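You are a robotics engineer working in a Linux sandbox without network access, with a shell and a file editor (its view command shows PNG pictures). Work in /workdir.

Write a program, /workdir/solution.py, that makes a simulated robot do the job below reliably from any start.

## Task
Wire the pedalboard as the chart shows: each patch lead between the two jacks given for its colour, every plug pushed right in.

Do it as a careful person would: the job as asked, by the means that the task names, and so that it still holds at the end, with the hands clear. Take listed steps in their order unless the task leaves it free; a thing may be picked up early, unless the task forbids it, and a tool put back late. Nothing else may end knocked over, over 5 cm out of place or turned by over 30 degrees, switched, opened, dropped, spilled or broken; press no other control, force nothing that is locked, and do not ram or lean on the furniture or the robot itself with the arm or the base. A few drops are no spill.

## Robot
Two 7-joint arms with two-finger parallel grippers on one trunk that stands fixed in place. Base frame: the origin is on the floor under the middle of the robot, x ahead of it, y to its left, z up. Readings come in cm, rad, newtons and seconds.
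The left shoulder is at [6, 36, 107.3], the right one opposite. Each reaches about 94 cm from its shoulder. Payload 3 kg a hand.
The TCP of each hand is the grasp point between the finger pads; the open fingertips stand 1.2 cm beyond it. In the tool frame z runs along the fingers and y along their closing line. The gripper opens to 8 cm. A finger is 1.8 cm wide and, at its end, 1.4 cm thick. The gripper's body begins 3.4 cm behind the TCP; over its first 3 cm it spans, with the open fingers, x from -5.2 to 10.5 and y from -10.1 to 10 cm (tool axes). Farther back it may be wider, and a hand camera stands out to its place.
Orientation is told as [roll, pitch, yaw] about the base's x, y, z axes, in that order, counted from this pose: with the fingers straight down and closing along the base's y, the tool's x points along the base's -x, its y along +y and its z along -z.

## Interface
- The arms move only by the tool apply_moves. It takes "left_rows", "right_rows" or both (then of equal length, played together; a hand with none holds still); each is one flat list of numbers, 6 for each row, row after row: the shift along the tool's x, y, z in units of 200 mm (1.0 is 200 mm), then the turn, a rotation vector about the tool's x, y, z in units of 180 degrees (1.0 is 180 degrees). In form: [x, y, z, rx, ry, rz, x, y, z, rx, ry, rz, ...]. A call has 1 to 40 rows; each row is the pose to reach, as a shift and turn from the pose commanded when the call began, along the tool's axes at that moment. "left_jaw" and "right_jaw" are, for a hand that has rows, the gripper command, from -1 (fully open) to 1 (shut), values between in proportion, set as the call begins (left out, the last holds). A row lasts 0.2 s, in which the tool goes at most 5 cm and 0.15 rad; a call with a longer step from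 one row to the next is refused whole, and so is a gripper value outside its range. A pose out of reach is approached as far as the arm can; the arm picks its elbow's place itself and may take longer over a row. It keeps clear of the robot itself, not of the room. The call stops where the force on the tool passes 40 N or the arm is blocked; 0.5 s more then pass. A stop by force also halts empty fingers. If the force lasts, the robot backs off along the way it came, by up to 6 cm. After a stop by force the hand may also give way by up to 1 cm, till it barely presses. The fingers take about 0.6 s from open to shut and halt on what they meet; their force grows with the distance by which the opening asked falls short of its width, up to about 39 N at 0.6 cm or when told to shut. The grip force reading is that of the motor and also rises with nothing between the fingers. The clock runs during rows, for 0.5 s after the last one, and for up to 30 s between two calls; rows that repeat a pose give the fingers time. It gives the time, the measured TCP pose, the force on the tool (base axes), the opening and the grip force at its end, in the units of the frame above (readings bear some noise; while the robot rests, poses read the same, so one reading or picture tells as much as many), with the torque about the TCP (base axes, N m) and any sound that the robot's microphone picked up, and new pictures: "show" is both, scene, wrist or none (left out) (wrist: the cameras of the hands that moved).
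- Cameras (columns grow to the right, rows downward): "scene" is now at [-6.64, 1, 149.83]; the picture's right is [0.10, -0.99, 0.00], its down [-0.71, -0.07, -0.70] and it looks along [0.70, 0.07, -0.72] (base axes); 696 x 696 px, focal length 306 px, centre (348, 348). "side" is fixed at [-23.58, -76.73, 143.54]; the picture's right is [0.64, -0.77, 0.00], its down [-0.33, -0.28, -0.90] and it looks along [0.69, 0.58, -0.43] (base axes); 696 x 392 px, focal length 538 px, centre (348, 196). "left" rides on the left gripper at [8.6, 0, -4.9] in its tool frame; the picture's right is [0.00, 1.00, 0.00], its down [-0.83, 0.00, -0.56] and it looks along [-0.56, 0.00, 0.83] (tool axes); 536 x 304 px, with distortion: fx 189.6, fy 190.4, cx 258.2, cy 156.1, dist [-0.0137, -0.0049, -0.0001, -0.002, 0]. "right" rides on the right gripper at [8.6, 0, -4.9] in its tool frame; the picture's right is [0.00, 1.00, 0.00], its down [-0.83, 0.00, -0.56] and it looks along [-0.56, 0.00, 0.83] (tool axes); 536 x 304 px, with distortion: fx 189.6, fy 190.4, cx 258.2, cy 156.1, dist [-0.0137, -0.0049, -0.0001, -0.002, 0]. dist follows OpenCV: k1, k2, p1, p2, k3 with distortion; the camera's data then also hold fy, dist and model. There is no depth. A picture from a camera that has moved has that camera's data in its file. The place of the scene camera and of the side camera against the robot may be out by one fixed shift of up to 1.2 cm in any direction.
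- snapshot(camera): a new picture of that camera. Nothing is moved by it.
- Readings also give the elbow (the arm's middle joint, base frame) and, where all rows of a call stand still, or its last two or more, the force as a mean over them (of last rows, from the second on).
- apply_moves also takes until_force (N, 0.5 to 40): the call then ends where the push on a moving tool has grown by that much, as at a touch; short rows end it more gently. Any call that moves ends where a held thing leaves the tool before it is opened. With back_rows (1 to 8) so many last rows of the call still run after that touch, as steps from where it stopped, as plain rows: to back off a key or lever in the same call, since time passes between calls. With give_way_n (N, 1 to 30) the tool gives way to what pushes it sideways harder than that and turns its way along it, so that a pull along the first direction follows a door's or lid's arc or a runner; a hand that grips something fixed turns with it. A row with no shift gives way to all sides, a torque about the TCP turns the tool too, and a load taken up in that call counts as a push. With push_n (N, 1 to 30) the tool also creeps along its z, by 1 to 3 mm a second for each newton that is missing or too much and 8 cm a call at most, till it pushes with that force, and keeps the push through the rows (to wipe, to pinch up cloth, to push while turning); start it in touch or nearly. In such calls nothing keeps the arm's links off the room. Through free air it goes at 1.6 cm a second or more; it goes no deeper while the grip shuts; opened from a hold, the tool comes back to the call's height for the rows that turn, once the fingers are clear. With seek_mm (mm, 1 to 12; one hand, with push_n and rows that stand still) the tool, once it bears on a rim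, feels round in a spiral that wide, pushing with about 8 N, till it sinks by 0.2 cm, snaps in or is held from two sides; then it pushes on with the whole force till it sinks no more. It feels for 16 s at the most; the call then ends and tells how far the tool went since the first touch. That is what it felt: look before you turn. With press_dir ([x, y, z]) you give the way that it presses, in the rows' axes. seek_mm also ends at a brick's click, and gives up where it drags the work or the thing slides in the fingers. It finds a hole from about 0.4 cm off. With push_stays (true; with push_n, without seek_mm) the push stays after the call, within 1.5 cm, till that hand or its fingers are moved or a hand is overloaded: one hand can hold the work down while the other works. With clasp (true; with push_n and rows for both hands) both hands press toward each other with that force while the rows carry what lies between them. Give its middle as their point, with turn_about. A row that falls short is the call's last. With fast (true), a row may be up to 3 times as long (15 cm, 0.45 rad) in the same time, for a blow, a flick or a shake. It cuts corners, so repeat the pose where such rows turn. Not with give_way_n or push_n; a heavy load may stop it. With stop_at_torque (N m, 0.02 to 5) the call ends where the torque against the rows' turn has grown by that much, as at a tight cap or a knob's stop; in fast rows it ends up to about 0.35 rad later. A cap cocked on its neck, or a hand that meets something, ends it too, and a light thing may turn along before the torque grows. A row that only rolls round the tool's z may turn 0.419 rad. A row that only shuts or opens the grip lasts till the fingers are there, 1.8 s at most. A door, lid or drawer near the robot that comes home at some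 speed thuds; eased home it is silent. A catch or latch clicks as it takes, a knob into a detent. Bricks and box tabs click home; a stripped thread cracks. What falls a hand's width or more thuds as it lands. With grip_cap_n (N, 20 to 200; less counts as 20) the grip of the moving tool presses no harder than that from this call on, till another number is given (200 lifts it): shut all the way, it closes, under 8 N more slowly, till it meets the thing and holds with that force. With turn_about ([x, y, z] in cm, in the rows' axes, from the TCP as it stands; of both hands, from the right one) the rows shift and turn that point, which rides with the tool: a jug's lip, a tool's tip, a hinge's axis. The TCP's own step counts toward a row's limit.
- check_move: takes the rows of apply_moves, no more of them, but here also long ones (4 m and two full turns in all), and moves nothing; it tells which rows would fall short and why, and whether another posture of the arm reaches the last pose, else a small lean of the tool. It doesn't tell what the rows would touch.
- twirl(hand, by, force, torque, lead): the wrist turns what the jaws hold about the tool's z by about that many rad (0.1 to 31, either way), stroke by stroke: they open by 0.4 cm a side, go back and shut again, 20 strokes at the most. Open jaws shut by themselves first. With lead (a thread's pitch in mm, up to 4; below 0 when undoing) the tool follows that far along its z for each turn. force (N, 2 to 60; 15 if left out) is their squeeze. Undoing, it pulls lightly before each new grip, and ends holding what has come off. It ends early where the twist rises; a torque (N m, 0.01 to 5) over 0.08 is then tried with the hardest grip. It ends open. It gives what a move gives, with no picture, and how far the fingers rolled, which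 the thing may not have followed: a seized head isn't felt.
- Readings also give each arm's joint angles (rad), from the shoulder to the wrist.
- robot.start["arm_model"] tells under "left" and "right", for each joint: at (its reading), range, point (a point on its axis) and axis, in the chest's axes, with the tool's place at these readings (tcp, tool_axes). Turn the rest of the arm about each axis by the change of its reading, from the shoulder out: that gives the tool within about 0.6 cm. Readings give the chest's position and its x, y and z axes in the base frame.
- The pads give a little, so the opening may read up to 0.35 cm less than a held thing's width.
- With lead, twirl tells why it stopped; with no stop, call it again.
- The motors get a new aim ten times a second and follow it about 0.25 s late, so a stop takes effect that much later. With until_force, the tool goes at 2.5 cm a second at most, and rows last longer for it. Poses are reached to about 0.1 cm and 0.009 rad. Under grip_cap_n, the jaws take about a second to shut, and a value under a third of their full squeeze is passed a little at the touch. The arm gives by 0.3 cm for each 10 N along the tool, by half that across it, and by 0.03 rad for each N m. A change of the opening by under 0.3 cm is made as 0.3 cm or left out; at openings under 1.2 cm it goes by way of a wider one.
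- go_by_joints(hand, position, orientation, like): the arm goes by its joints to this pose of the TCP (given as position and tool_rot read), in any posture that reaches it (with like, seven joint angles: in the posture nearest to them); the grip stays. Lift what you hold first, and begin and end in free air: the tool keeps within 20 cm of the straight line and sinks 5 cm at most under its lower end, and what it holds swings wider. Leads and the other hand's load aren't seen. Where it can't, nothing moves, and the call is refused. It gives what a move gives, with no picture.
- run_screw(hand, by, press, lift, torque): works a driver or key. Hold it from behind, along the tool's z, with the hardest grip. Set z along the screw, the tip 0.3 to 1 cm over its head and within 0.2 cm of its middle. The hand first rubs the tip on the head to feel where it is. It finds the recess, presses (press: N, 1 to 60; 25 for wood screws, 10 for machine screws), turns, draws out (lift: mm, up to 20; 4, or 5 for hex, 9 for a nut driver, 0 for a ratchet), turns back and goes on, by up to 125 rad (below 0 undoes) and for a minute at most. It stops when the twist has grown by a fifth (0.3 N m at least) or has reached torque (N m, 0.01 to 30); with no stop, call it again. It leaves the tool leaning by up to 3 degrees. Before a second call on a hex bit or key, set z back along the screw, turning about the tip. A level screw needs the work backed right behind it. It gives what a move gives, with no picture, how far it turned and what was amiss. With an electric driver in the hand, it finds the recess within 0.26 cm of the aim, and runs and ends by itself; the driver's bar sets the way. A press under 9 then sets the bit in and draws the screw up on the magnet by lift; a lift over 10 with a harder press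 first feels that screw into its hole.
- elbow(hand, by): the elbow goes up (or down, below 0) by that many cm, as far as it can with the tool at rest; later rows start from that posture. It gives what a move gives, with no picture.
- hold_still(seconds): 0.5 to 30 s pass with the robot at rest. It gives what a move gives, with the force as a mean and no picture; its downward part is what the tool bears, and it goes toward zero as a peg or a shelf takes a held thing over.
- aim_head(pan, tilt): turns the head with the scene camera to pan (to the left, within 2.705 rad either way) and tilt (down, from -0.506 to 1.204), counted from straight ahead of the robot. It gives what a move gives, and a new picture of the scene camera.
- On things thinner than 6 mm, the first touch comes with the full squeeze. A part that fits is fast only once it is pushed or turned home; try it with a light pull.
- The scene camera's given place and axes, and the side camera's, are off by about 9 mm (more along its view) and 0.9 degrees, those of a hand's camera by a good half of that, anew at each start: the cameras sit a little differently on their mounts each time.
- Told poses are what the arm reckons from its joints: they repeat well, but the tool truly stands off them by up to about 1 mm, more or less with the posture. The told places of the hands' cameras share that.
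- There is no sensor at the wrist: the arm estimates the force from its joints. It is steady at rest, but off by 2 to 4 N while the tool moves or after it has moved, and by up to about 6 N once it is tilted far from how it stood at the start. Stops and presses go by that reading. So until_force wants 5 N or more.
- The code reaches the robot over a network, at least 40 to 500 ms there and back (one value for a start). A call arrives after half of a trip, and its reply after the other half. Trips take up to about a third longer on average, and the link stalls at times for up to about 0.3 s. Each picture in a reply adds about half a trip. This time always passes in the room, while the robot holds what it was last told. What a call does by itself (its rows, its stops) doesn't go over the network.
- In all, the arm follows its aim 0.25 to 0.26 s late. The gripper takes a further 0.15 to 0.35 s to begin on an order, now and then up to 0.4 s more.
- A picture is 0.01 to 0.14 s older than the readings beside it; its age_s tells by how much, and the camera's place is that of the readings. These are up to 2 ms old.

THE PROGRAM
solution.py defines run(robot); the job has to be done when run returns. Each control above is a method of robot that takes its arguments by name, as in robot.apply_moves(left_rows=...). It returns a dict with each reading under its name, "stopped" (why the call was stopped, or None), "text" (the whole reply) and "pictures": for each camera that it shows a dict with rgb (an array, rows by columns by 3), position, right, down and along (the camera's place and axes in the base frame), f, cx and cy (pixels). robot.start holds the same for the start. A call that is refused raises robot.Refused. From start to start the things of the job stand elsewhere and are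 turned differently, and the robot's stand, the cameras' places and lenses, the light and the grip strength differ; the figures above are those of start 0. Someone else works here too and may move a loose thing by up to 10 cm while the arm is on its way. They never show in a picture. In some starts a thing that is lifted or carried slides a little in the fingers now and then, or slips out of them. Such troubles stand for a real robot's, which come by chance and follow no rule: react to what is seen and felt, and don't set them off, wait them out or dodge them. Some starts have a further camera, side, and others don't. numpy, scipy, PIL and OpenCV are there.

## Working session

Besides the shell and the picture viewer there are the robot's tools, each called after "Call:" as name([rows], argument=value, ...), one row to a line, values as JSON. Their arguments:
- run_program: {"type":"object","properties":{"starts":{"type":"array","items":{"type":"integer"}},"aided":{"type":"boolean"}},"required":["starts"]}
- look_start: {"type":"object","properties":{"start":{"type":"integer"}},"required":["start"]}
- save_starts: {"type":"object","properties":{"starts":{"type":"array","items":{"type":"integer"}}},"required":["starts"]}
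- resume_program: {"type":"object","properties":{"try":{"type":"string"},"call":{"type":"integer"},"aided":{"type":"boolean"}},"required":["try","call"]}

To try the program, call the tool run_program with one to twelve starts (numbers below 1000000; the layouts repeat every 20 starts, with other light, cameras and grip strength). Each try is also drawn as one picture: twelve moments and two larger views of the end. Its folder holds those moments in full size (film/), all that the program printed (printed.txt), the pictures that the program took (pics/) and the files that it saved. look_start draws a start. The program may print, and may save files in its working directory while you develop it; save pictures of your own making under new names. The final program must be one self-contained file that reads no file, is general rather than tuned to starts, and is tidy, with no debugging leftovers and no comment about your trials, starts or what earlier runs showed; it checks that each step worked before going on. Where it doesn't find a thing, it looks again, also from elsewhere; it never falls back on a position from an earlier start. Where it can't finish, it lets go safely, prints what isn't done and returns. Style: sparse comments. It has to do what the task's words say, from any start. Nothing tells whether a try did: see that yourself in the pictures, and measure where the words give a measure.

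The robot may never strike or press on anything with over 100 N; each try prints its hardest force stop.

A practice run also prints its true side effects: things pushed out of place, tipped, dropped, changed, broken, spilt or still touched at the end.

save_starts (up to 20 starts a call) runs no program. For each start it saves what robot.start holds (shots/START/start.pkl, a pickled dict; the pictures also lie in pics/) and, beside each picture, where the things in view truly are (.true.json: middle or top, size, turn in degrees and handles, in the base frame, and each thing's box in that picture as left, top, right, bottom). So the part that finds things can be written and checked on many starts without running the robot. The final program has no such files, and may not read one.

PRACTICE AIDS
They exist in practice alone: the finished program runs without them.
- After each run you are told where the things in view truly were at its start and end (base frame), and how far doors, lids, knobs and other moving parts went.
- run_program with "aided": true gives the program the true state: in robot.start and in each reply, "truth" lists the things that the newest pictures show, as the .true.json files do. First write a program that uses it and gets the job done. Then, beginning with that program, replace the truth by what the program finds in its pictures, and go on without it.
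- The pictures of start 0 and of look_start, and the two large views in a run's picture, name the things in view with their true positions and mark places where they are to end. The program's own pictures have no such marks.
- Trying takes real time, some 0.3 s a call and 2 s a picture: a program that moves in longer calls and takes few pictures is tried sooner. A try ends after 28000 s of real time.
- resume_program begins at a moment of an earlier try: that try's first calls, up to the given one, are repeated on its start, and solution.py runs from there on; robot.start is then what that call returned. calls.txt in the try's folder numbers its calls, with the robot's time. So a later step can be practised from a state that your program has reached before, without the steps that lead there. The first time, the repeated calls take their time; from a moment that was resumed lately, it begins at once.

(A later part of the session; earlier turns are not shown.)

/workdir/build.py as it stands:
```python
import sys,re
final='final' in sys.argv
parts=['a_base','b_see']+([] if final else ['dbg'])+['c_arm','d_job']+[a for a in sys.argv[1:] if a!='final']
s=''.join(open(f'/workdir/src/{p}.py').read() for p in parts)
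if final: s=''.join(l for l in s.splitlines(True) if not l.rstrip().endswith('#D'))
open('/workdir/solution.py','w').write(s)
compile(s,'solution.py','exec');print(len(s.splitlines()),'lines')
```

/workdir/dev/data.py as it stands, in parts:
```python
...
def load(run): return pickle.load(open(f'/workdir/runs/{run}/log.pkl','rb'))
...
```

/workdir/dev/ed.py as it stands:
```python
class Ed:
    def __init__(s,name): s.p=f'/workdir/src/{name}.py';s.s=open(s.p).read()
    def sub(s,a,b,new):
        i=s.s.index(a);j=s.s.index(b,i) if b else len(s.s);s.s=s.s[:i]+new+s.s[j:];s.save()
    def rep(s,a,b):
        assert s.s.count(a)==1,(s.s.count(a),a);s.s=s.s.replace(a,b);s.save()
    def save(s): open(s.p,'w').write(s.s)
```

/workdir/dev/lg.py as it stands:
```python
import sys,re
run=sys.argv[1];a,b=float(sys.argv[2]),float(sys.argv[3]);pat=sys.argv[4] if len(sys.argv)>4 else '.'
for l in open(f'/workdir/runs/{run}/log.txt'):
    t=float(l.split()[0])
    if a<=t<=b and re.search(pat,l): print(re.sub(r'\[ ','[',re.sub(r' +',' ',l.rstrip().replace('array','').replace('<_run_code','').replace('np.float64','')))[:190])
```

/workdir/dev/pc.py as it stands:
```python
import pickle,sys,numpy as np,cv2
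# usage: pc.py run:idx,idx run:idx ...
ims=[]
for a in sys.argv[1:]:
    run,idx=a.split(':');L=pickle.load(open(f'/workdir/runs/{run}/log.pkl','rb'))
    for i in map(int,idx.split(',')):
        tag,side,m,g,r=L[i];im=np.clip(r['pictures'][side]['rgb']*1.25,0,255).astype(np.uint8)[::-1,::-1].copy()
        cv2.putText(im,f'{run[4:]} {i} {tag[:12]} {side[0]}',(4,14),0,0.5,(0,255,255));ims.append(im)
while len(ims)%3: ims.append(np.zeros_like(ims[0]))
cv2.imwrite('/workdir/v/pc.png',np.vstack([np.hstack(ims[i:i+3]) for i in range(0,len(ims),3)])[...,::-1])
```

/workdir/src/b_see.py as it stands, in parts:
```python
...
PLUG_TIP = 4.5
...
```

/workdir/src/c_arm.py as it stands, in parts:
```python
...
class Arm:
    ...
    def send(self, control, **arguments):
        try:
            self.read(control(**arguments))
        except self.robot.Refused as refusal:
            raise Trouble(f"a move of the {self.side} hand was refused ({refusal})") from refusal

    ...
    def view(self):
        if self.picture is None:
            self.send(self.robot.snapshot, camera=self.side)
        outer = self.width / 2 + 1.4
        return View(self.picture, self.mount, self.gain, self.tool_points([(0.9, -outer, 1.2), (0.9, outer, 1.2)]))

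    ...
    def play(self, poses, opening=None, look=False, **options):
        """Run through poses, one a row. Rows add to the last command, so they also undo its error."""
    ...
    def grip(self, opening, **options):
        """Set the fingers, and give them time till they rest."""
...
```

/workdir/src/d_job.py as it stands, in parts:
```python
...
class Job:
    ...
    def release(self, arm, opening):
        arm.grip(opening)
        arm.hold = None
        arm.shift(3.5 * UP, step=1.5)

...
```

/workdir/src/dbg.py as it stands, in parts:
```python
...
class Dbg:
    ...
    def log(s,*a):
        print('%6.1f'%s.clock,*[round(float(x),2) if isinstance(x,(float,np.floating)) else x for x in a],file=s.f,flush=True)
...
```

```bash
cd /workdir; python3 dev/lg.py 025_start16 0 130 | cut -c1-210 | grep -v "spot" | sed -n '3,75p'; grep -c . runs/025_start16/calls.txt; grep -m3 "stopped in row" runs/025_start16/calls.txt | cut -c1-400
```

```text
 1.2 . go<survey l [42.02 47.96 107.96] [0.1 0. 0. ] [0.9 -0.1 1.2] 8.0 q[-0.3, -0.5, -0.0, 2.6, -0.0, 1.1, -0.3]
 2.9 . survey<work l [42.03 48. 108.01] [0. 0. 0.] [1.1 -0.5 1. ] 8.0 pic2
 4.3 . go<survey r [41.97 -48.05 108.02] [0.1 -0.2 0. ] [-0.5 1.4 -1. ] 8.0 q[-0.3, -0.5, -0.0, 2.6, -0.0, 1.1, -0.3]
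 6.0 . survey<work r [42.01 -47.91 108. ] [0. 0. 0.] [-0.3 0.9 -1.3] 8.0 pic3
 6.0 glance 0.68 [77.8 24.8 80. 0. ] 0.55 [103.24 -21.77 94.28 0. ]
 10.3 . go<survey l [60.83 24.74 99.99] [0.1 0. 0. ] [0.7 -0.5 3.3] 8.0 q[0.1, 0.1, 0.1, 2.1, -0.0, 0.9, 0.2]
 11.4 . survey<work l [60.77 24.85 99.98] [0. -0.1 0. ] [1. -0.9 3.7] 8.0 pic4
 13.0 . go<survey l [71.82 36.73 88.94] [0. -14.9 -0.2] [1.2 -1.2 2. ] 8.0 q[-0.0, 0.5, 0.0, 2.0, 0.0, 0.4, -0.0]
 14.0 . survey<work l [71.77 36.89 89.04] [0. -15. 0.4] [2.3 -1.3 2.2] 8.0 pic5
 15.4 . go<survey l [62.82 24.83 91.05] [0. -15. 0.] [2.3 0.7 1.2] 8.0 q[0.2, 0.2, -0.0, 2.3, -0.1, 0.3, 0.3]
 16.5 . survey<work l [62.78 24.79 91.02] [0. -14.9 0. ] [2. 0.6 2.1] 8.0 pic6
 18.2 . go<survey l [71.78 12.82 88.97] [0. -14.7 -0.1] [2.3 1.1 1. ] 8.0 q[0.4, 0.6, -0.0, 1.8, -0.1, 0.5, 0.5]
 19.2 . survey<work l [71.8 12.79 89.05] [0. -15.3 0. ] [1.7 1.4 0.2] 8.0 pic7
 19.2 calibrate left [0.03 -0.4 0.25] [0.37 0.19 0.42] [77.03 22.94 80.38 -0.01] 32 32 0.15 [-0.03 0.1 0.03 -0.11]
 19.2 calibrate left [0.03 -0.4 0.25] [0.39 0.19 0.42] [77.03 22.94 80.37 0.02] 34 34 0.11 [-0.04 0.09 0.03 -0.11]
 22.7 . go<park l [56.91 30.32 98.47] [-0.1 -7.6 0.2] [2.7 -0.7 0.8] 8.0 q[0.2, -0.0, -0.1, 2.4, -0.0, 0.7, 0.1]
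 25.1 . go<park l [42.02 48.03 107.99] [-0.1 0. 0. ] [2.2 -1.2 1.5] 8.0 q[-0.3, -0.5, -0.0, 2.6, -0.0, 1.1, -0.3]
 26.0 . park<survey l [42.03 48.03 107.98] [-0.1 0. 0. ] [2.3 -1.2 1.5] 8.0
 28.5 . go<survey r [50.96 -23.57 102.7 ] [0. 0. 0.] [-1.6 -0.1 -2.2] 8.0 q[0.3, -0.2, 0.0, 2.4, 0.0, 0.9, 0.3]
 30.4 . go<survey r [59.99 0.97 97.41] [-0.1 0. 0. ] [-0.3 0.1 -1.8] 8.0 q[0.6, 0.4, 0.0, 1.8, -0.0, 1.0, 0.6]
 32.3 . survey<work r [60.1 0.9 97.28] [0. 0. 0.] [-0.8 -0.4 -1.7] 8.0 pic8
 33.9 . go<survey r [70.02 3.97 89.37] [-0.1 -15.2 0. ] [-2.8 0. -1.4] 8.0 q[0.6, 0.7, -0.1, 1.5, -0.2, 0.7, 0.7]
 35.0 . survey<work r [70.02 3.94 89.37] [0. -14.7 0. ] [-3. -0.4 -1.6] 8.0 pic9
 36.8 . go<survey r [65.03 -5.07 90.35] [0. -14.8 -0.1] [0.2 -1.4 -2. ] 8.0 q[0.5, 0.5, -0.1, 1.9, -0.2, 0.5, 0.7]
 37.8 . survey<work r [65.01 -5.05 90.42] [-0.1 -15.3 0. ] [0.4 -1.4 -1.7] 8.0 pic10
 39.5 . go<chart_view r [82.27 -21.82 110.29] [0. -27.7 0.2] [-1.8 0.3 -1. ] 8.0 q[0.2, 0.5, -0.0, 1.5, -0.1, 0.7, 0.3]
 40.5 . chart_view<survey r [82.17 -21.71 110.29] [0. -28.4 -0.4] [-3.3 0. -1.5] 8.0 pic11
 42.3 . go<table_view r [82.61 -21.76 94.73] [0. 0.1 0. ] [-1.4 0.3 -1. ] 8.0 q[0.2, 0.9, 0.0, 1.0, -0.0, 1.2, 0.2]
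 43.4 . table_view<survey r [82.58 -21.75 94.58] [0. 0.1 0. ] [-1.5 0.7 -1.5] 8.0 pic12
 43.4 calibrate right [0.24 0.63 0.54] [-0.28 0.33 0.19] [77.03 22.94 80.37 0.03] 12 12 0.22 [0.23 0.09 0.06 0.06]
 43.4 calibrate right [0.24 0.63 0.54] [-0.29 0.33 0.18] [77.03 22.94 80.37 0.03] 12 12 0.2 [0.26 0.05 0.06 0.07]
 43.4 chart 0.67 [98.81 -22.71 96.71 0. ] {'red': [0, 4], 'yellow': [1, 2], 'green': [6, 9], 'blue': [3, 8], 'white': [5, 7]}
 43.4 survey [77.03 22.94 80.37 0.02] [98.81 -22.71 96.71 0. ] {'red': [0, 4], 'yellow': [1, 2], 'green': [6, 9], 'blue': [3, 8], 'white': [5, 7]} {'red': [([82.71, -24.21, 76.67, 0. ]), ([8
 43.4 order ('yellow', 'red', 'white', 'green', 'blue')
 48.7 . go<table_view r [79.13 -7.58 89.66] [-0.1 0.1 0. ] [-1.1 1. -0.6] 8.0 q[0.3, 1.0, 0.0, 1.0, -0.0, 1.2, 0.4]
 49.8 . table_view<hunt r [79.15 -7.82 89.65] [0. 0.1 0. ] [-1.4 0.6 -0.6] 8.0 pic13
 49.8 PLAN yellow right [82.66 -9.76 76.67 0. ] 2 0 False
 53.1 . go<pick r [82.4 -9.78 88.91] [4.2 -14.9 -0.9] [-2.2 1. -2.6] 8.0 q[0.3, 0.9, 0.0, 1.2, -0.1, 0.7, 0.4]
 54.7 . pick r [82.39 -9.83 81.5 ] [4.1 -15. -1.4] [-3.1 0. -1.6] 2.13 pic14
 54.7 fit yellow 0.74 [82.71 -9.81 76.67 0. ] skew 0 open 2.1
 56.4 . pick<work r [82.49 -9.83 81.43] [0. -15. 0.] [-1.6 0.1 -1.3] 2.92 pic15
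 56.4 fit yellow 0.73 [82.71 -9.81 76.67 0. ] skew 0 open 2.9
 57.6 . close_on<pick r [82.47 -9.87 79.39] [0. -15. 0.] [-1.3 0.4 -2.2] 2.92
 59.4 . close_on<pick r [82.47 -9.79 78.45] [0.1 -15. 0. ] [-2.2 0.9 -2.8] 2.92 stopped in row 5 (right hand): the force on the tool changed
 60.4 . shift<close_on r [82.48 -9.77 83.37] [0. -15. 0.] [-1.3 -0.2 -3.1] 2.92 q[0.4, 1.0, -0.0, 1.2, -0.1, 0.7, 0.4]
 60.4 TROUBLE something lies beside the yellow plug
 61.5 . table_view<hunt r [82.5 -9.78 88.95] [0. -15. 0.] [-1. 1.1 -1.7] 2.92
 63.0 . go<table_view r [79.09 -7.51 89.59] [-0.1 0. -0.2] [-2.6 0.8 -2.1] 2.92 q[0.4, 1.0, 0.0, 1.0, -0.0, 1.2, 0.4]
 64.0 . table_view<hunt r [79.1 -7.5 89.73] [-0.1 0. 0.3] [-2.5 1.1 -0.6] 2.92 pic16
 64.0 PLAN yellow right [82.66 -9.71 76.67 0. ] 2 0 False
 67.3 . go<pick r [82.4 -9.79 88.96] [4.3 -14.9 -1.2] [-2. -0.7 -1.3] 2.92 q[0.3, 0.9, 0.0, 1.2, -0.0, 0.7, 0.4]
 69.0 . pick r [82.41 -9.77 81.4 ] [4.3 -14.8 -1.2] [-0.2 0.4 -2.3] 2.13 pic17
 69.0 fit yellow 0.73 [82.61 -9.81 76.67 0. ] skew 0 open 2.1
 70.6 . pick<work r [82.36 -9.77 81.51] [-0.1 -15.2 0. ] [-1.5 1.2 -2.7] 2.92 pic18
 70.6 fit yellow 0.71 [82.71 -9.81 76.67 0. ] skew 0 open 2.9
 71.9 . close_on<pick r [82.52 -9.83 79.29] [-0.1 -15.2 0. ] [-2.5 1.2 -0.6] 2.92
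 73.8 . close_on<pick r [82.48 -9.83 78.33] [-0.1 -14.7 0.5] [-1. 1.7 -1.9] 2.92 stopped in row 6 (right hand): the force on the tool changed
 74.8 . shift<close_on r [82.44 -9.84 83.28] [-0.1 -14.7 0.5] [-2.1 0.2 -3.9] 2.92 q[0.4, 1.0, -0.0, 1.2, -0.1, 0.7, 0.4]
 74.8 TROUBLE something lies beside the yellow plug
 76.0 . table_view<hunt r [82.38 -9.84 88.89] [-0.1 -14.7 0.5] [-0.1 1.6 -1.2] 2.92
 77.3 . go<table_view r [79.1 -10.86 89.62] [-0.2 0.1 -0.1] [-0.6 1.6 -1.8] 2.92 q[0.3, 0.9, 0.0, 1.1, -0.0, 1.1, 0.3]
 78.4 . table_view<hunt r [79.2 -10.83 89.67] [0.3 0.1 0.4] [-0.1 2. -1.4] 2.92 pic19
 81.7 . go<table_view r [69.94 -15.76 93.63] [-0.1 -0.2 -0.2] [-0.5 0.3 -1.6] 2.92 q[0.3, 0.5, 0.0, 1.7, -0.0, 0.9, 0.3]
 82.8 . table_view<hunt r [70.05 -15.64 93.68] [-0.1 0.3 0.4] [0.1 1.5 -1.6] 2.92 pic20
 82.8 TROUBLE no yellow plug can be taken
 86.2 . go<table_view r [79.08 -7.58 89.68] [-0.3 0.1 -0.1] [-0.8 -0.3 -0.6] 2.92 q[0.4, 1.0, 0.0, 1.0, -0.0, 1.2, 0.4]
 87.3 . table_view<hunt r [79.17 -7.48 89.68] [0.3 0.1 -0.2] [-0.9 0.4 -0.5] 2.92 pic21
 87.3 PLAN yellow right [82.65 -9.72 76.67 0. ] 2 0 False
 90.7 . go<pick r [82.33 -9.74 88.85] [4. -15. -1.1] [-2.7 -0.5 -2.6] 2.92 q[0.3, 0.9, 0.0, 1.2, -0.0, 0.7, 0.4]
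 92.3 . pick r [82.46 -9.74 81.54] [4. -15. -1.1] [-0.8 0.7 -1.9] 2.13 pic22
 92.3 fit yellow 0.72 [82.7 -9.82 76.67 0. ] skew 0 open 2.1
 94.0 . pick<work r [82.49 -9.86 81.44] [0.3 -15.1 -0.2] [0.1 0.8 -1.3] 2.92 pic23
 94.0 fit yellow 0.72 [82.7 -9.77 76.67 0. ] skew 0 open 2.9
92
```

```bash
cd /workdir; python3 dev/lg.py 025_start16 94 170 "fit|close_on|TROU|PLAN" | cut -c1-150; python3 dev/lg.py 025_start3 45 170 "fit|close_on|TROU|PLAN" | cut -c1-150; python3 - <<'E'
import json,glob,numpy as np
for s in range(20):
    T={}
    for f in glob.glob(f'/workdir/shots/{s}/pics/*.true.json'):
        j=json.load(open(f));j=j if isinstance(j,list) else j.get('things',j)
        for t in j: T[(t['name'],tuple(t.get('centre',t.get('middle',[0]))))]=t
    ped=[t for k,t in T.items() if k[0]=='pedalboard'];Y=sorted(k[1][1] for k in T if k[0]=='yellow jack plug')
    if ped and Y: print(s,ped[0]['centre'],ped[0].get('size'),ped[0].get('turn'),Y,round(ped[0]['centre'][1]-22.55-Y[0]-10,2))
E
```

```text
 94.0 fit yellow 0.72 [82.7 -9.77 76.67 0. ] skew 0 open 2.9
 95.3 . close_on<pick r [82.4 -9.71 79.36] [-0.1 -14.9 0.2] [-0.1 0.3 0. ] 2.92
 97.0 . close_on<pick r [82.41 -9.84 78.37] [-0.1 -14.9 0.2] [-1.3 -0.3 -0.2] 2.92 stopped in row 5 (right hand): the force on the tool changed
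 98.0 . shift<close_on r [82.44 -9.84 83.35] [-0.1 -14.9 0.2] [-1.2 0.1 -3.6] 2.92 q[0.4, 1.0, -0.0, 1.2, -0.1, 0.7, 0.4]
 98.0 TROUBLE something lies beside the yellow plug
 101.5 PLAN yellow right [82.65 -9.77 76.67 0. ] 2 0 False
 106.6 fit yellow 0.73 [82.65 -9.82 76.67 0. ] skew 0 open 2.1
 108.2 fit yellow 0.71 [82.7 -9.82 76.67 0. ] skew 0 open 2.9
 109.5 . close_on<pick r [82.45 -9.78 79.38] [0.1 -15.3 -0.1] [-2.1 -0.3 -0.7] 2.92
 111.2 . close_on<pick r [82.45 -9.84 78.38] [0.1 -15.2 -0.1] [-2.2 -1.2 -2.4] 2.92 stopped in row 5 (right hand): the force on the tool changed
 112.3 . shift<close_on r [82.44 -9.8 83.36] [0.1 -15.2 -0.1] [-0.7 -1.4 -1. ] 2.92 q[0.4, 1.0, -0.1, 1.2, -0.1, 0.7, 0.4]
 112.3 TROUBLE something lies beside the yellow plug
 120.2 TROUBLE no yellow plug can be taken
 124.7 PLAN yellow right [82.65 -9.72 76.67 0. ] 2 0 False
 130.1 fit yellow 0.72 [82.7 -9.77 76.67 0. ] skew 0 open 2.1
 131.8 fit yellow 0.72 [82.65 -9.77 76.67 0. ] skew 0 open 2.9
 133.1 . close_on<pick r [82.37 -9.77 79.32] [0.3 -14.8 -0.3] [-1.2 -0.2 -1.6] 2.92
 134.9 . close_on<pick r [82.5 -9.8 78.29] [0.2 -14.9 0.4] [-1. -1.4 -2.2] 2.92 stopped in row 6 (right hand): the force on the tool changed
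 136.0 . shift<close_on r [82.39 -9.73 83.3 ] [0.1 -14.9 0.4] [-1.4 1.5 -2.3] 2.92 q[0.4, 1.0, -0.1, 1.2, -0.1, 0.7, 0.4]
 136.0 TROUBLE something lies beside the yellow plug
 139.8 PLAN yellow right [82.6 -9.72 76.67 0. ] 2 0 False
 144.7 fit yellow 0.72 [82.7 -9.82 76.67 0. ] skew 0 open 2.9
 146.0 . close_on<pick r [82.44 -9.88 79.42] [-0.2 -15.1 0.2] [-2.1 0.6 -2.2] 2.92
 148.1 . close_on<pick r [82.45 -9.76 77.41] [0.2 -15. 0.1] [-1.3 0.3 -2.2] 2.92
 149.9 . grip<close_on r [82.45 -9.77 77.4 ] [0.2 -14.9 0.1] [-1.2 0.3 -2.1] 1.24
 58.2 PLAN yellow left [72.65 0.41 76.62 0. ] 1 0 True
 63.2 fit yellow 0.63 [72.7 0.31 76.62 0. ] skew 0 open 2.1
 64.9 fit yellow 0.63 [72.7 0.36 76.62 0. ] skew 0 open 2.9
 66.5 fit yellow 0.65 [72.8 0.31 76.62 0. ] skew 0 open 2.1
 68.2 fit yellow 0.63 [72.7 0.31 76.62 0. ] skew 0 open 2.9
 69.5 . close_on<pick l [72.44 0.28 79.22] [0. -15. -0.3] [1. -0.3 0.6] 2.86
 71.5 . close_on<pick l [72.43 0.26 78.22] [0. -15.2 -0.1] [1.6 -1. 0. ] 2.86 stopped in row 7 (left hand): the force on the tool changed
 72.5 . shift<close_on l [72.41 0.35 83.25] [-0.1 -15.2 -0.1] [1.7 -1. -1.2] 2.86 q[0.5, 0.8, -0.0, 1.5, -0.2, 0.6, 0.7]
 72.5 TROUBLE something lies beside the yellow plug
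 76.3 PLAN yellow left [72.7 0.36 76.62 0. ] 1 0 True
 81.2 fit yellow 0.64 [72.7 0.36 76.62 0. ] skew 0 open 2.9
 82.5 . close_on<pick l [72.5 0.39 79.46] [3.9 -15.3 -0.9] [1.1 0. 0.5] 2.86
 84.5 . close_on<pick l [72.46 -0.03 77.84] [4.2 -15.1 -1.5] [1.6 -3. 5.9] 2.81
 86.6 . grip<close_on l [72.45 0.21 77.65] [4.1 -15.1 -1.5] [0.9 -1.6 4.1] 1.24
1 [72.8, 23.0, 80.1] [48.0, 11.6, 8.5] None [-9.8, -6.4] 0.25
3 [72.8, 33.0, 80.1] [48.0, 11.6, 8.5] None [0.2, 3.6] 0.25
4 [67.8, 18.0, 80.1] [48.0, 11.6, 8.5] None [-14.8, -11.4] 0.25
7 [67.8, 23.0, 80.1] [48.0, 11.6, 8.5] None [-9.9, -6.4] 0.35
10 [72.8, 18.0, 80.1] [48.0, 11.6, 8.5] None [-14.8, -11.4] 0.25
11 [62.2, 34.8, 80.1] [48.0, 11.6, 8.5] None [0.2, 3.6] 2.05
13 [72.8, 28.0, 80.1] [48.0, 11.6, 8.5] None [-4.8, -1.4] 0.25
14 [72.8, 23.0, 80.1] [48.0, 11.6, 8.5] None [-9.9, -6.4] 0.35
19 [67.8, 18.0, 80.1] [48.0, 11.6, 8.5] None [-14.8, -11.4] 0.25
```

```bash
cd /workdir; python3 dev/pc.py 025_start16:13,14,15
```

```text
(no output)
```

View /workdir/v/pc.png

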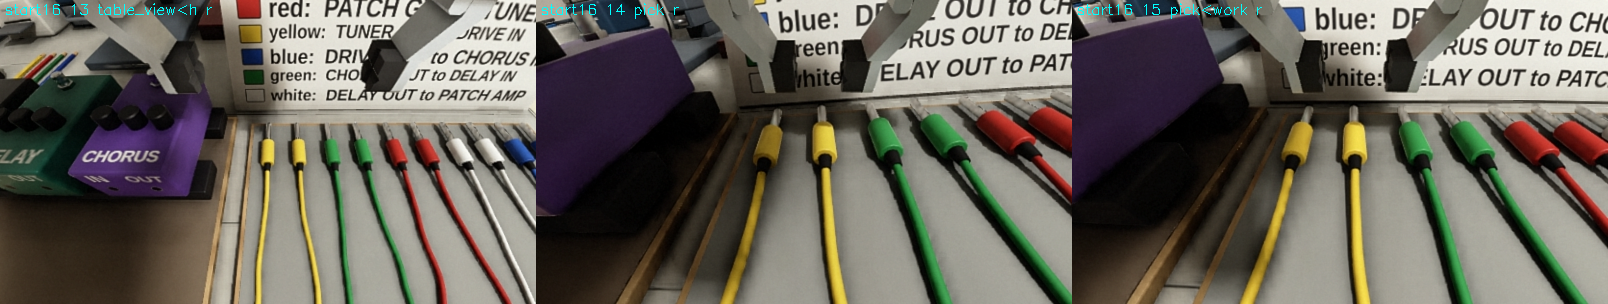

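```bash
cd /workdir; python3 - <<'E'
import glob,re,numpy as np
seen={}
for d in sorted(glob.glob('/workdir/runs/0[12]*')):
    try: L=[l for l in open(d+'/log.txt') if ' survey [' in l]
    except: continue
    if not L: continue
    l=L[0];n=lambda s:[float(x) for x in re.findall(r'-?\d+\.?\d*',s)]
    ped=n(l[l.index('['):l.index(']')]);i=l.rindex("'yellow'");Y=re.findall(r'array\(\[(.*?)\]',l[i:])[:2]
    if len(Y)==2: seen[int(d.split('start')[1])]=(ped,round(ped[1]-22.55-min(n(y)[1] for y in Y)-10,2),round(n(Y[0])[0]-ped[0],1))
for k in sorted(seen): print(k,seen[k])
E
PYTHONPATH=dev python3 - <<'E'
from ed import Ed
e=Ed('d_job')
e.rep("(-2.2, -0.55, -0.7), (PLUG_TIP, 0.55, 0.7))","(-2.2, -0.68, -0.7), (PLUG_TIP, 0.68, 0.7))")
e.rep("merit = min(gap, 0.9) + 0.3 * spare - 0.05 * abs(roll)","merit = min(gap, 0.9) + 0.3 * spare * (gap > 0.5) - 0.02 * abs(roll) - 0.003 * roll ** 2")
e.rep("if gap > 0.1 else []","if gap > 0 else []")
e.rep('''                if arm.hold:
                    self.release(arm, 3)''','''                if arm.width < 1.5:
                    self.release(arm, 3)''')
e.rep('''        arm.grip(0)
        arm.view()  #D
''','''        arm.grip(0)
        arm.play([(arm.position, arm.axes)], look=True)  #D
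''')
e.rep('''        arm.view()  #D
''','''        arm.play([(arm.position, arm.axes)], look=True)  #D
''')
e=Ed('c_arm')
e.rep("            self.send(self.robot.snapshot, camera=self.side)\n","            self.play([(self.position, self.axes)], look=True)\n")
E
python3 build.py
```

```text
0 ([66.92, 27.98, 80.26, -0.12], 0.18, 5.6)
2 ([72.05, 28.02, 80.3, 0.15], 0.27, 5.6)
3 ([67.0, 33.06, 80.32, 0.03], 0.3, 5.7)
4 ([62.01, 17.97, 80.32, 0.04], 0.25, 5.6)
8 ([67.05, 18.06, 80.33, -0.0], 0.28, 5.7)
9 ([77.03, 38.04, 80.36, -0.05], 0.53, 5.6)
10 ([67.0, 18.02, 80.36, -0.1], 0.27, 5.6)
11 ([56.38, 34.55, 80.37, 1.39], 1.98, 6.3)
14 ([66.96, 23.01, 80.3, 0.05], 0.34, 5.6)
16 ([77.03, 22.94, 80.37, 0.02], 0.35, 5.7)
17 ([66.6, 19.57, 80.29, -0.59], 2.3, 6.4)
18 ([56.71, 29.63, 80.33, -0.14], 2.0, 6.0)
19 ([61.96, 17.93, 80.33, -0.12], 0.28, 5.7)
1267 lines
```

Call:
run_program(starts=[3,16], aided=true)

```text
start 3: the program ran to its end; ended at 964 s after 483 calls; force stops 0; side effects: none; picture: runs/026_start3/film.png
truly, at the start (base frame, cm): red patch lead middle [61.7, -12.5, 76.2]; red jack plug middle [73.7, -10.8, 76.6], turned -90.0 degrees; red jack plug middle [73.7, -14.2, 76.6], turned -90.0 degrees; yellow patch lead middle [61.7, 1.9, 76.2]; yellow jack plug middle [73.7, 3.6, 76.6], turned -90.0 degrees; yellow jack plug middle [73.7, 0.2, 76.6], turned -90.0 degrees; blue patch lead middle [61.7, -26.9, 76.2]; blue jack plug middle [73.7, -25.2, 76.6], turned -90.0 degrees; blue jack plug middle [73.7, -28.6, 76.6], turned -90.0 degrees; green patch lead middle [61.7, -5.3, 76.2]; green jack plug middle [73.7, -3.6, 76.6], turned -90.0 degrees; green jack plug middle [73.7, -7.0, 76.6], turned -90.0 degrees; white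 patch lead middle [61.7, -19.7, 76.2]; white jack plug middle [73.7, -18.0, 76.6], turned -90.0 degrees; white jack plug middle [73.7, -21.4, 76.6], turned -90.0 degrees; pedalboard middle [72.8, 33.0, 80.1], turned -90.0 degrees
truly, at the end (base frame, cm): red patch lead middle [57.9, 44.4, 78.8]; red jack plug middle [67.3, 34.9, 80.3], turned -91.0 degrees; red jack plug middle [67.3, 53.8, 80.3], turned -90.0 degrees; yellow patch lead middle [56.0, 47.1, 78.1]; yellow jack plug middle [67.3, 44.3, 80.3], turned -91.0 degrees; yellow jack plug middle [67.3, 50.2, 80.3], turned -90.0 degrees; blue patch lead middle [61.7, -27.2, 76.2]; blue jack plug middle [73.7, -25.8, 76.6], turned -88.0 degrees; blue jack plug middle [73.8, -28.6, 76.6], turned -90.0 degrees; green patch lead middle [56.8, 19.0, 78.4]; green jack plug middle [67.3, 25.3, 80.3], turned -90.0 degrees; green jack plug middle [67.2, 12.2, 80.3], turned -91.0 degrees; white patch lead middle [56.2, 28.0, 79.0]; white jack plug middle [67.3, 31.2, 80.3], turned -90.0 degrees; white jack plug middle [67.2, 21.7, 80.3], turned -86.0 degrees; wiring board middle [67.0, 33.0, 75.4], turned -90.0 degrees
the white plug is not where it was
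no blue plug can be taken
no blue plug can be taken
no blue plug can be taken
no blue plug can be taken
no blue plug can be taken
no blue plug can be taken
no blue plug can be taken
no blue plug can be taken
no blue plug can be taken
no blue plug can be taken
no blue plug can be taken
no blue plug can be taken
no blue plug can be taken
no blue plug can be taken
no blue plug can be taken
no blue plug can be taken
no blue plug can be taken
no blue plug can be taken
no blue plug can be taken
no blue plug can be taken
no blue plug can be taken
no blue plug can be taken
no blue plug can be taken
no blue plug can be taken
no blue plug can be taken
no blue plug can be taken
no blue plug can be taken
no blue plug can be taken
no blue plug can be taken
no blue plug can be taken
Not done: the blue lead(s).

start 16: the program ran to its end; ended at 2052 s after 1086 calls; force stops 0; side effects: rig yellow lead a on the floor; rig yellow lead b on the floor; picture: runs/026_start16/film.png
truly, at the start (base frame, cm): red patch lead middle [71.7, -22.5, 76.2]; red jack plug middle [83.7, -20.8, 76.6], turned -90.0 degrees; red jack plug middle [83.7, -24.2, 76.6], turned -90.0 degrees; yellow patch lead middle [71.7, -8.1, 76.2]; yellow jack plug middle [83.7, -6.4, 76.6], turned -90.0 degrees; yellow jack plug middle [83.7, -9.8, 76.6], turned -90.0 degrees; blue patch lead middle [71.7, -36.9, 76.2]; blue jack plug middle [83.7, -35.2, 76.6], turned -90.0 degrees; blue jack plug middle [83.7, -38.6, 76.6], turned -90.0 degrees; green patch lead middle [71.7, -15.3, 76.2]; green jack plug middle [83.7, -13.6, 76.6], turned -90.0 degrees; green jack plug middle [83.7, -17.0, 76.6], turned -90.0 degrees; white patch lead middle [71.7, -29.7, 76.2]; white jack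 plug middle [83.7, -28.0, 76.6], turned -90.0 degrees; white jack plug middle [83.7, -31.4, 76.6], turned -90.0 degrees; red electric guitar middle [31.0, 77.1, 164.1], turned 0.0 degrees
truly, at the end (base frame, cm): red patch lead middle [67.4, 33.9, 79.0]; red jack plug middle [77.1, 24.7, 80.3], turned -90.0 degrees; red jack plug middle [76.9, 43.7, 80.3], turned -89.0 degrees; yellow patch lead middle [19.8, -71.3, 2.4]; yellow jack plug middle [13.5, -86.2, 0.7], turned 151.0 degrees; yellow jack plug middle [29.8, -62.0, 0.9], turned 116.0 degrees; blue patch lead middle [68.1, 18.1, 79.6]; blue jack plug middle [77.2, 5.7, 80.3], turned -90.0 degrees; blue jack plug middle [77.0, 30.6, 80.3], turned -90.0 degrees; green patch lead middle [66.7, 8.7, 78.2]; green jack plug middle [77.1, 15.2, 80.3], turned -89.0 degrees; green jack plug middle [77.2, 2.1, 80.3], turned -90.0 degrees; white patch lead middle [65.7, 16.0, 77.3]; white jack plug middle [77.1, 21.1, 80.3], turned -90.0 degrees; white jack plug middle [77.1, 11.6, 80.3], turned -90.0 degrees
no yellow plug can be taken
no yellow plug can be taken
no yellow plug can be taken
no yellow plug can be taken
no yellow plug can be taken
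no yellow plug can be taken
no yellow plug can be taken
no yellow plug can be taken
no yellow plug can be taken
no yellow plug can be taken
no yellow plug can be taken
no yellow plug can be taken
no yellow plug can be taken
no yellow plug can be taken
no yellow plug can be taken
no yellow plug can be taken
no yellow plug can be taken
no yellow plug can be taken
no yellow plug can be taken
no yellow plug can be taken
no yellow plug can be taken
no yellow plug can be taken
no yellow plug can be taken
no yellow plug can be taken
no yellow plug can be taken
no yellow plug can be taken
no yellow plug can be taken
no yellow plug can be taken
no yellow plug can be taken
Not done: the yellow lead(s).
```

```bash
cd /workdir; python3 dev/sumry.py 026; python3 dev/lg.py 026_start16 45 125 | grep -v "spot" | cut -c1-170 | head -50
```

```text
== 026_start16
  49 y r j2 at(6,-33,0) lane 0 TROUBLE no yellow plug can be taken
 546 r l j4 at(-8,-32,6) lane 0>(1.13,-0.83,89) p-1.07 n0 F5 end0.17 
 618 r l j0 at(-9,-10,-48) lane 0>(1.33,-1.12,90) p-1.06 n0 F6 end-0.06 
 709 w l j5 at(-8,-35,0) lane 0>(1.33,-1.21,90) p-1.07 n0 F6 end-0.02 
 780 w l j7 at(-9,-12,-42) lane 0>(1.34,-0.98,90) p-1.0 n0 F12 end0.16 
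 842 g r j9 at(6,-40,0) lane 0>(1.28,-0.66,91) p-1.2 n0 F10 end0.31 
 928 g l j6 at(-10,-32,-63) lane 0>(1.28,-0.85,90) p-1.81 n0 F11 end0.22 
 996 b r j8 at(5,-58,0) lane 0>(1.30,-0.79,90) p-1.69 n0 F10 end0.15 
1082 b l j3 at(-8,-30,-45) lane 0>(1.30,-1.04,90) p-1.04 n0 F8 end-0.06 
== 026_start3
  61 y l j1 at(6,-33,0) lane 0>(1.40,-0.83,92) p-1.79 n0 F12 end0.81 
 155 y l j2 at(-7,7,-54) lane 0>(1.54,-1.16,90) p-1.92 n0 F10 end0.46 
 222 r l j4 at(5,-44,0) lane 0>(1.30,-0.78,90) p-0.91 n0 F6 end0.20 
 294 r l j0 at(-6,-9,-33) lane 0>(1.46,-0.96,90) p-1.18 n0 F8 end0.18 
 385 w r j7 at(2,-39,135) lane 0 TROUBLE the white plug is not where
 404 w l j5 at(-7,-45,69) lane 0>(1.19,-0.71,90) p-0.95 n0 F8 end0.32 
 487 w l j7 at(-9,-11,-60) lane 0>(1.18,-0.98,90) p-0.93 n0 F11 end0.26 
 546 g r j9 at(5,-40,0) lane 0>(1.17,-0.83,91) p-1.65 n0 F9 end0.56 
 635 g l j6 at(-10,-33,-66) lane 0>(1.27,-0.85,90) p-1.12 n0 F7 end0.20 
 47.6 . go<table_view r [79.08 -7.55 89.63] [-0.5 0.1 0. ] [-2.5 1. -1.6] 8.0 q[0.4, 1.0, 0.0, 1.0, -0.0, 1.2, 0.4]
 48.7 . table_view<hunt r [79.2 -7.74 89.74] [0.5 0.1 0. ] [-2.9 1.3 -1.1] 8.0 pic13
 48.7 PLAN yellow right [82.65 -9.71 76.66 0. ] 2 0 False
 52.3 . go<pick r [82.4 -9.8 88.89] [4.2 -15. -0.9] [-2.3 -0.1 -2.3] 8.0 q[0.3, 0.9, -0.0, 1.2, -0.0, 0.7, 0.4]
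 54.0 . pick r [82.36 -9.7 81.51] [4.2 -15. -1.4] [-1.2 -0.9 -2.1] 2.13 pic14
 54.0 fit yellow 0.72 [82.7 -9.81 76.66 0. ] skew 0 open 2.1
 55.3 . close_on<pick r [82.52 -9.95 79.49] [4.2 -15.1 -0.9] [-0.6 0.7 -0.9] 2.13
 57.3 . close_on<pick r [82.39 -9.8 77.47] [4.2 -15. -0.9] [-0.5 -0.6 -1. ] 2.13
 59.4 . grip<close_on r [82.4 -9.8 77.48] [4.2 -14.5 -0.9] [-0.6 0.2 -0.5] 1.27
 60.2 . close_on<pick r [82.4 -9.8 77.48] [4.2 -14.5 -0.9] [-0.6 0.1 -0.5] 1.27 pic15 inhand [1.31 0.03 -0.87] tilt 90
 60.2 held Hold(colour='yellow', tilt=(14.49583221680983), drop=(0.8205948886205334)) 1.27
 60.2 put [69.06 -9.63 76.66]
 62.1 . put_down r [82.35 -9.79 88.91] [4.2 -14.6 -0.9] [-1.9 1.3 -1.7] 1.27
 64.0 . go<put_down r [68.8 -9.67 88.85] [-0.1 -14.5 0.3] [-1.9 1.7 -1.2] 1.27 q[0.5, 0.5, -0.1, 1.9, -0.2, 0.5, 0.5]
 65.7 . put_down r [68.82 -9.54 79.52] [-0.1 -14.4 -0.2] [-1. -0.8 -1.6] 1.27
 67.7 . put_down<work r [68.79 -9.67 77.51] [0.4 -14.4 0.1] [-1.6 -0.7 -1.4] 1.27
 69.8 . grip<release r [68.78 -9.68 77.51] [0.4 -14.4 0.2] [-1.8 -0.8 -1.7] 2.77
 71.2 . shift<release r [68.78 -9.69 80.98] [0.4 -14.4 0.1] [-2.4 -0.4 -2.4] 2.77 q[0.5, 0.7, -0.1, 1.9, -0.2, 0.4, 0.6]
 72.8 . park<table_view r [68.75 -9.68 88.87] [0.4 -14.4 0.2] [-1.2 0.8 -1.4] 2.77
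 74.8 . go<park r [55.33 -28.86 98.44] [0.4 -7.4 0. ] [-1.7 0.3 -2.1] 2.77 q[0.2, -0.1, -0.1, 2.4, -0.0, 0.6, 0.2]
 76.4 . go<park r [41.98 -48.04 108.03] [0.1 -0.5 0.2] [0.3 0. -2.1] 2.77 q[-0.3, -0.5, -0.0, 2.6, -0.0, 1.1, -0.3]
 77.2 . park<table_view r [42.02 -48.01 108.02] [0.1 0.5 -0.3] [0.9 0.3 -2. ] 2.77 thud, thud
 79.8 . go<table_view l [57.76 23.37 98.92] [0.2 0.3 0. ] [-0.2 -0.4 0.8] 8.0 q[0.2, 0.1, 0.1, 2.2, -0.0, 0.9, 0.2]
 82.5 . go<table_view l [73.35 -1.37 89.71] [0. 0.2 0. ] [0.5 0.3 0.1] 8.0 q[0.5, 0.9, 0.0, 1.1, -0.0, 1.1, 0.5]
 84.3 . table_view<hunt l [73.47 -1.54 89.6 ] [0. -0.3 0. ] [0.6 -0.1 0.6] 8.0 pic16
 85.7 . go<table_view l [70.02 -1.78 93.62] [0. -0.2 0.1] [0.5 0.7 0.3] 8.0 q[0.5, 0.8, 0.0, 1.3, -0.0, 1.1, 0.5]
 86.7 . table_view<hunt l [70.02 -1.68 93.71] [0. 0.3 0.1] [0.2 -0.2 -0.1] 8.0 pic17
 89.3 . go<park l [56.01 23.19 100.86] [0. 0.2 0.1] [3. -1.1 0.6] 8.0 q[0.3, -0.0, -0.1, 2.3, 0.0, 0.9, 0.3]
 91.1 . go<park l [41.89 48.03 107.96] [-0.1 0.1 0.1] [1. -1.1 1.5] 8.0 q[-0.3, -0.5, -0.0, 2.6, -0.0, 1.1, -0.3]
 91.9 . park<table_view l [42.08 47.94 108.07] [-0.1 0.1 0.1] [0.5 -0.4 1.3] 8.0
 94.3 . go<table_view r [56. -32.02 100.94] [0. 0.2 0. ] [0.4 0.2 -1.6] 2.77 q[0.0, -0.1, 0.0, 2.3, 0.0, 0.9, 0.1]
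 96.9 . go<table_view r [69.99 -15.8 93.67] [0. 0.2 0. ] [-0.9 -0.4 -1.4] 2.77 q[0.3, 0.5, 0.0, 1.7, -0.0, 0.9, 0.3]
 98.7 . table_view<hunt r [70.04 -15.71 93.67] [0. -0.3 0. ] [-0.6 -0.8 -1.3] 2.77 pic18
 101.2 . go<park r [56. -31.88 100.83] [0.1 -0.4 0. ] [-1.7 1. -2.1] 2.77 q[0.2, -0.1, -0.1, 2.3, -0.0, 0.9, 0.1]
 102.9 . go<park r [41.96 -47.98 108.02] [0.1 -0.5 0. ] [-2.3 1.7 -3. ] 2.77 q[-0.3, -0.5, -0.0, 2.6, -0.0, 1.1, -0.3]
 103.7 . park<table_view r [42.05 -47.99 108.01] [0.2 0.5 0. ] [-0.5 1.5 -3. ] 2.77
 106.1 . go<table_view l [55.95 30.16 100.81] [-0.1 0.1 0.1] [0.7 1.2 1.3] 8.0 q[0.1, -0.1, 0.0, 2.3, 0.0, 0.9, 0.1]
 108.2 . go<table_view l [69.9 12.26 93.68] [-0.1 0.2 0.1] [-0.1 2.1 1. ] 8.0 q[0.3, 0.5, 0.0, 1.6, -0.0, 1.0, 0.4]
 110.0 . table_view<hunt l [70.1 12.23 93.68] [-0.1 0.1 0.1] [-0.2 1.2 1. ] 8.0 pic19
 112.3 . go<park l [56.02 30.12 100.84] [-0.2 0. 0.1] [3.3 -1.3 0.9] 8.0 q[0.2, -0.1, -0.1, 2.3, 0.0, 0.9, 0.1]
 113.9 . go<park l [41.98 48.02 108.04] [-0.2 -0.1 0.1] [1.3 -1.3 0.7] 8.0 q[-0.3, -0.5, -0.0, 2.6, -0.0, 1.1, -0.3]
 114.8 . park<table_view l [41.99 47.96 107.95] [-0.1 0.1 0.1] [1.3 -0.9 1.7] 8.0
 117.3 . go<table_view r [70.12 -29.71 93.62] [0. 0.1 0.3] [0.3 1.7 -2.1] 2.77 q[0.1, 0.4, 0.0, 1.8, -0.0, 0.9, 0.1]
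 118.5 . table_view<hunt r [70. -29.82 93.73] [0. 0.1 -0.2] [0.2 1.8 -2.2] 2.77 pic20
 121.6 . go<park r [41.92 -47.96 108.01] [0.1 0. -0.2] [-1.4 -0.3 -1.5] 2.77 q[-0.3, -0.5, -0.0, 2.6, -0.0, 1.1, -0.3]
 122.5 . park<table_view r [42.05 -48.04 107.99] [0.1 0.1 0.3] [-1.5 0.3 -1.8] 2.77
 124.9 . go<table_view l [69.96 26.2 93.66] [0.1 -0.2 0.2] [1.9 0.8 1.8] 8.0 q[0.1, 0.4, 0.0, 1.8, -0.0, 0.9, 0.2]
```

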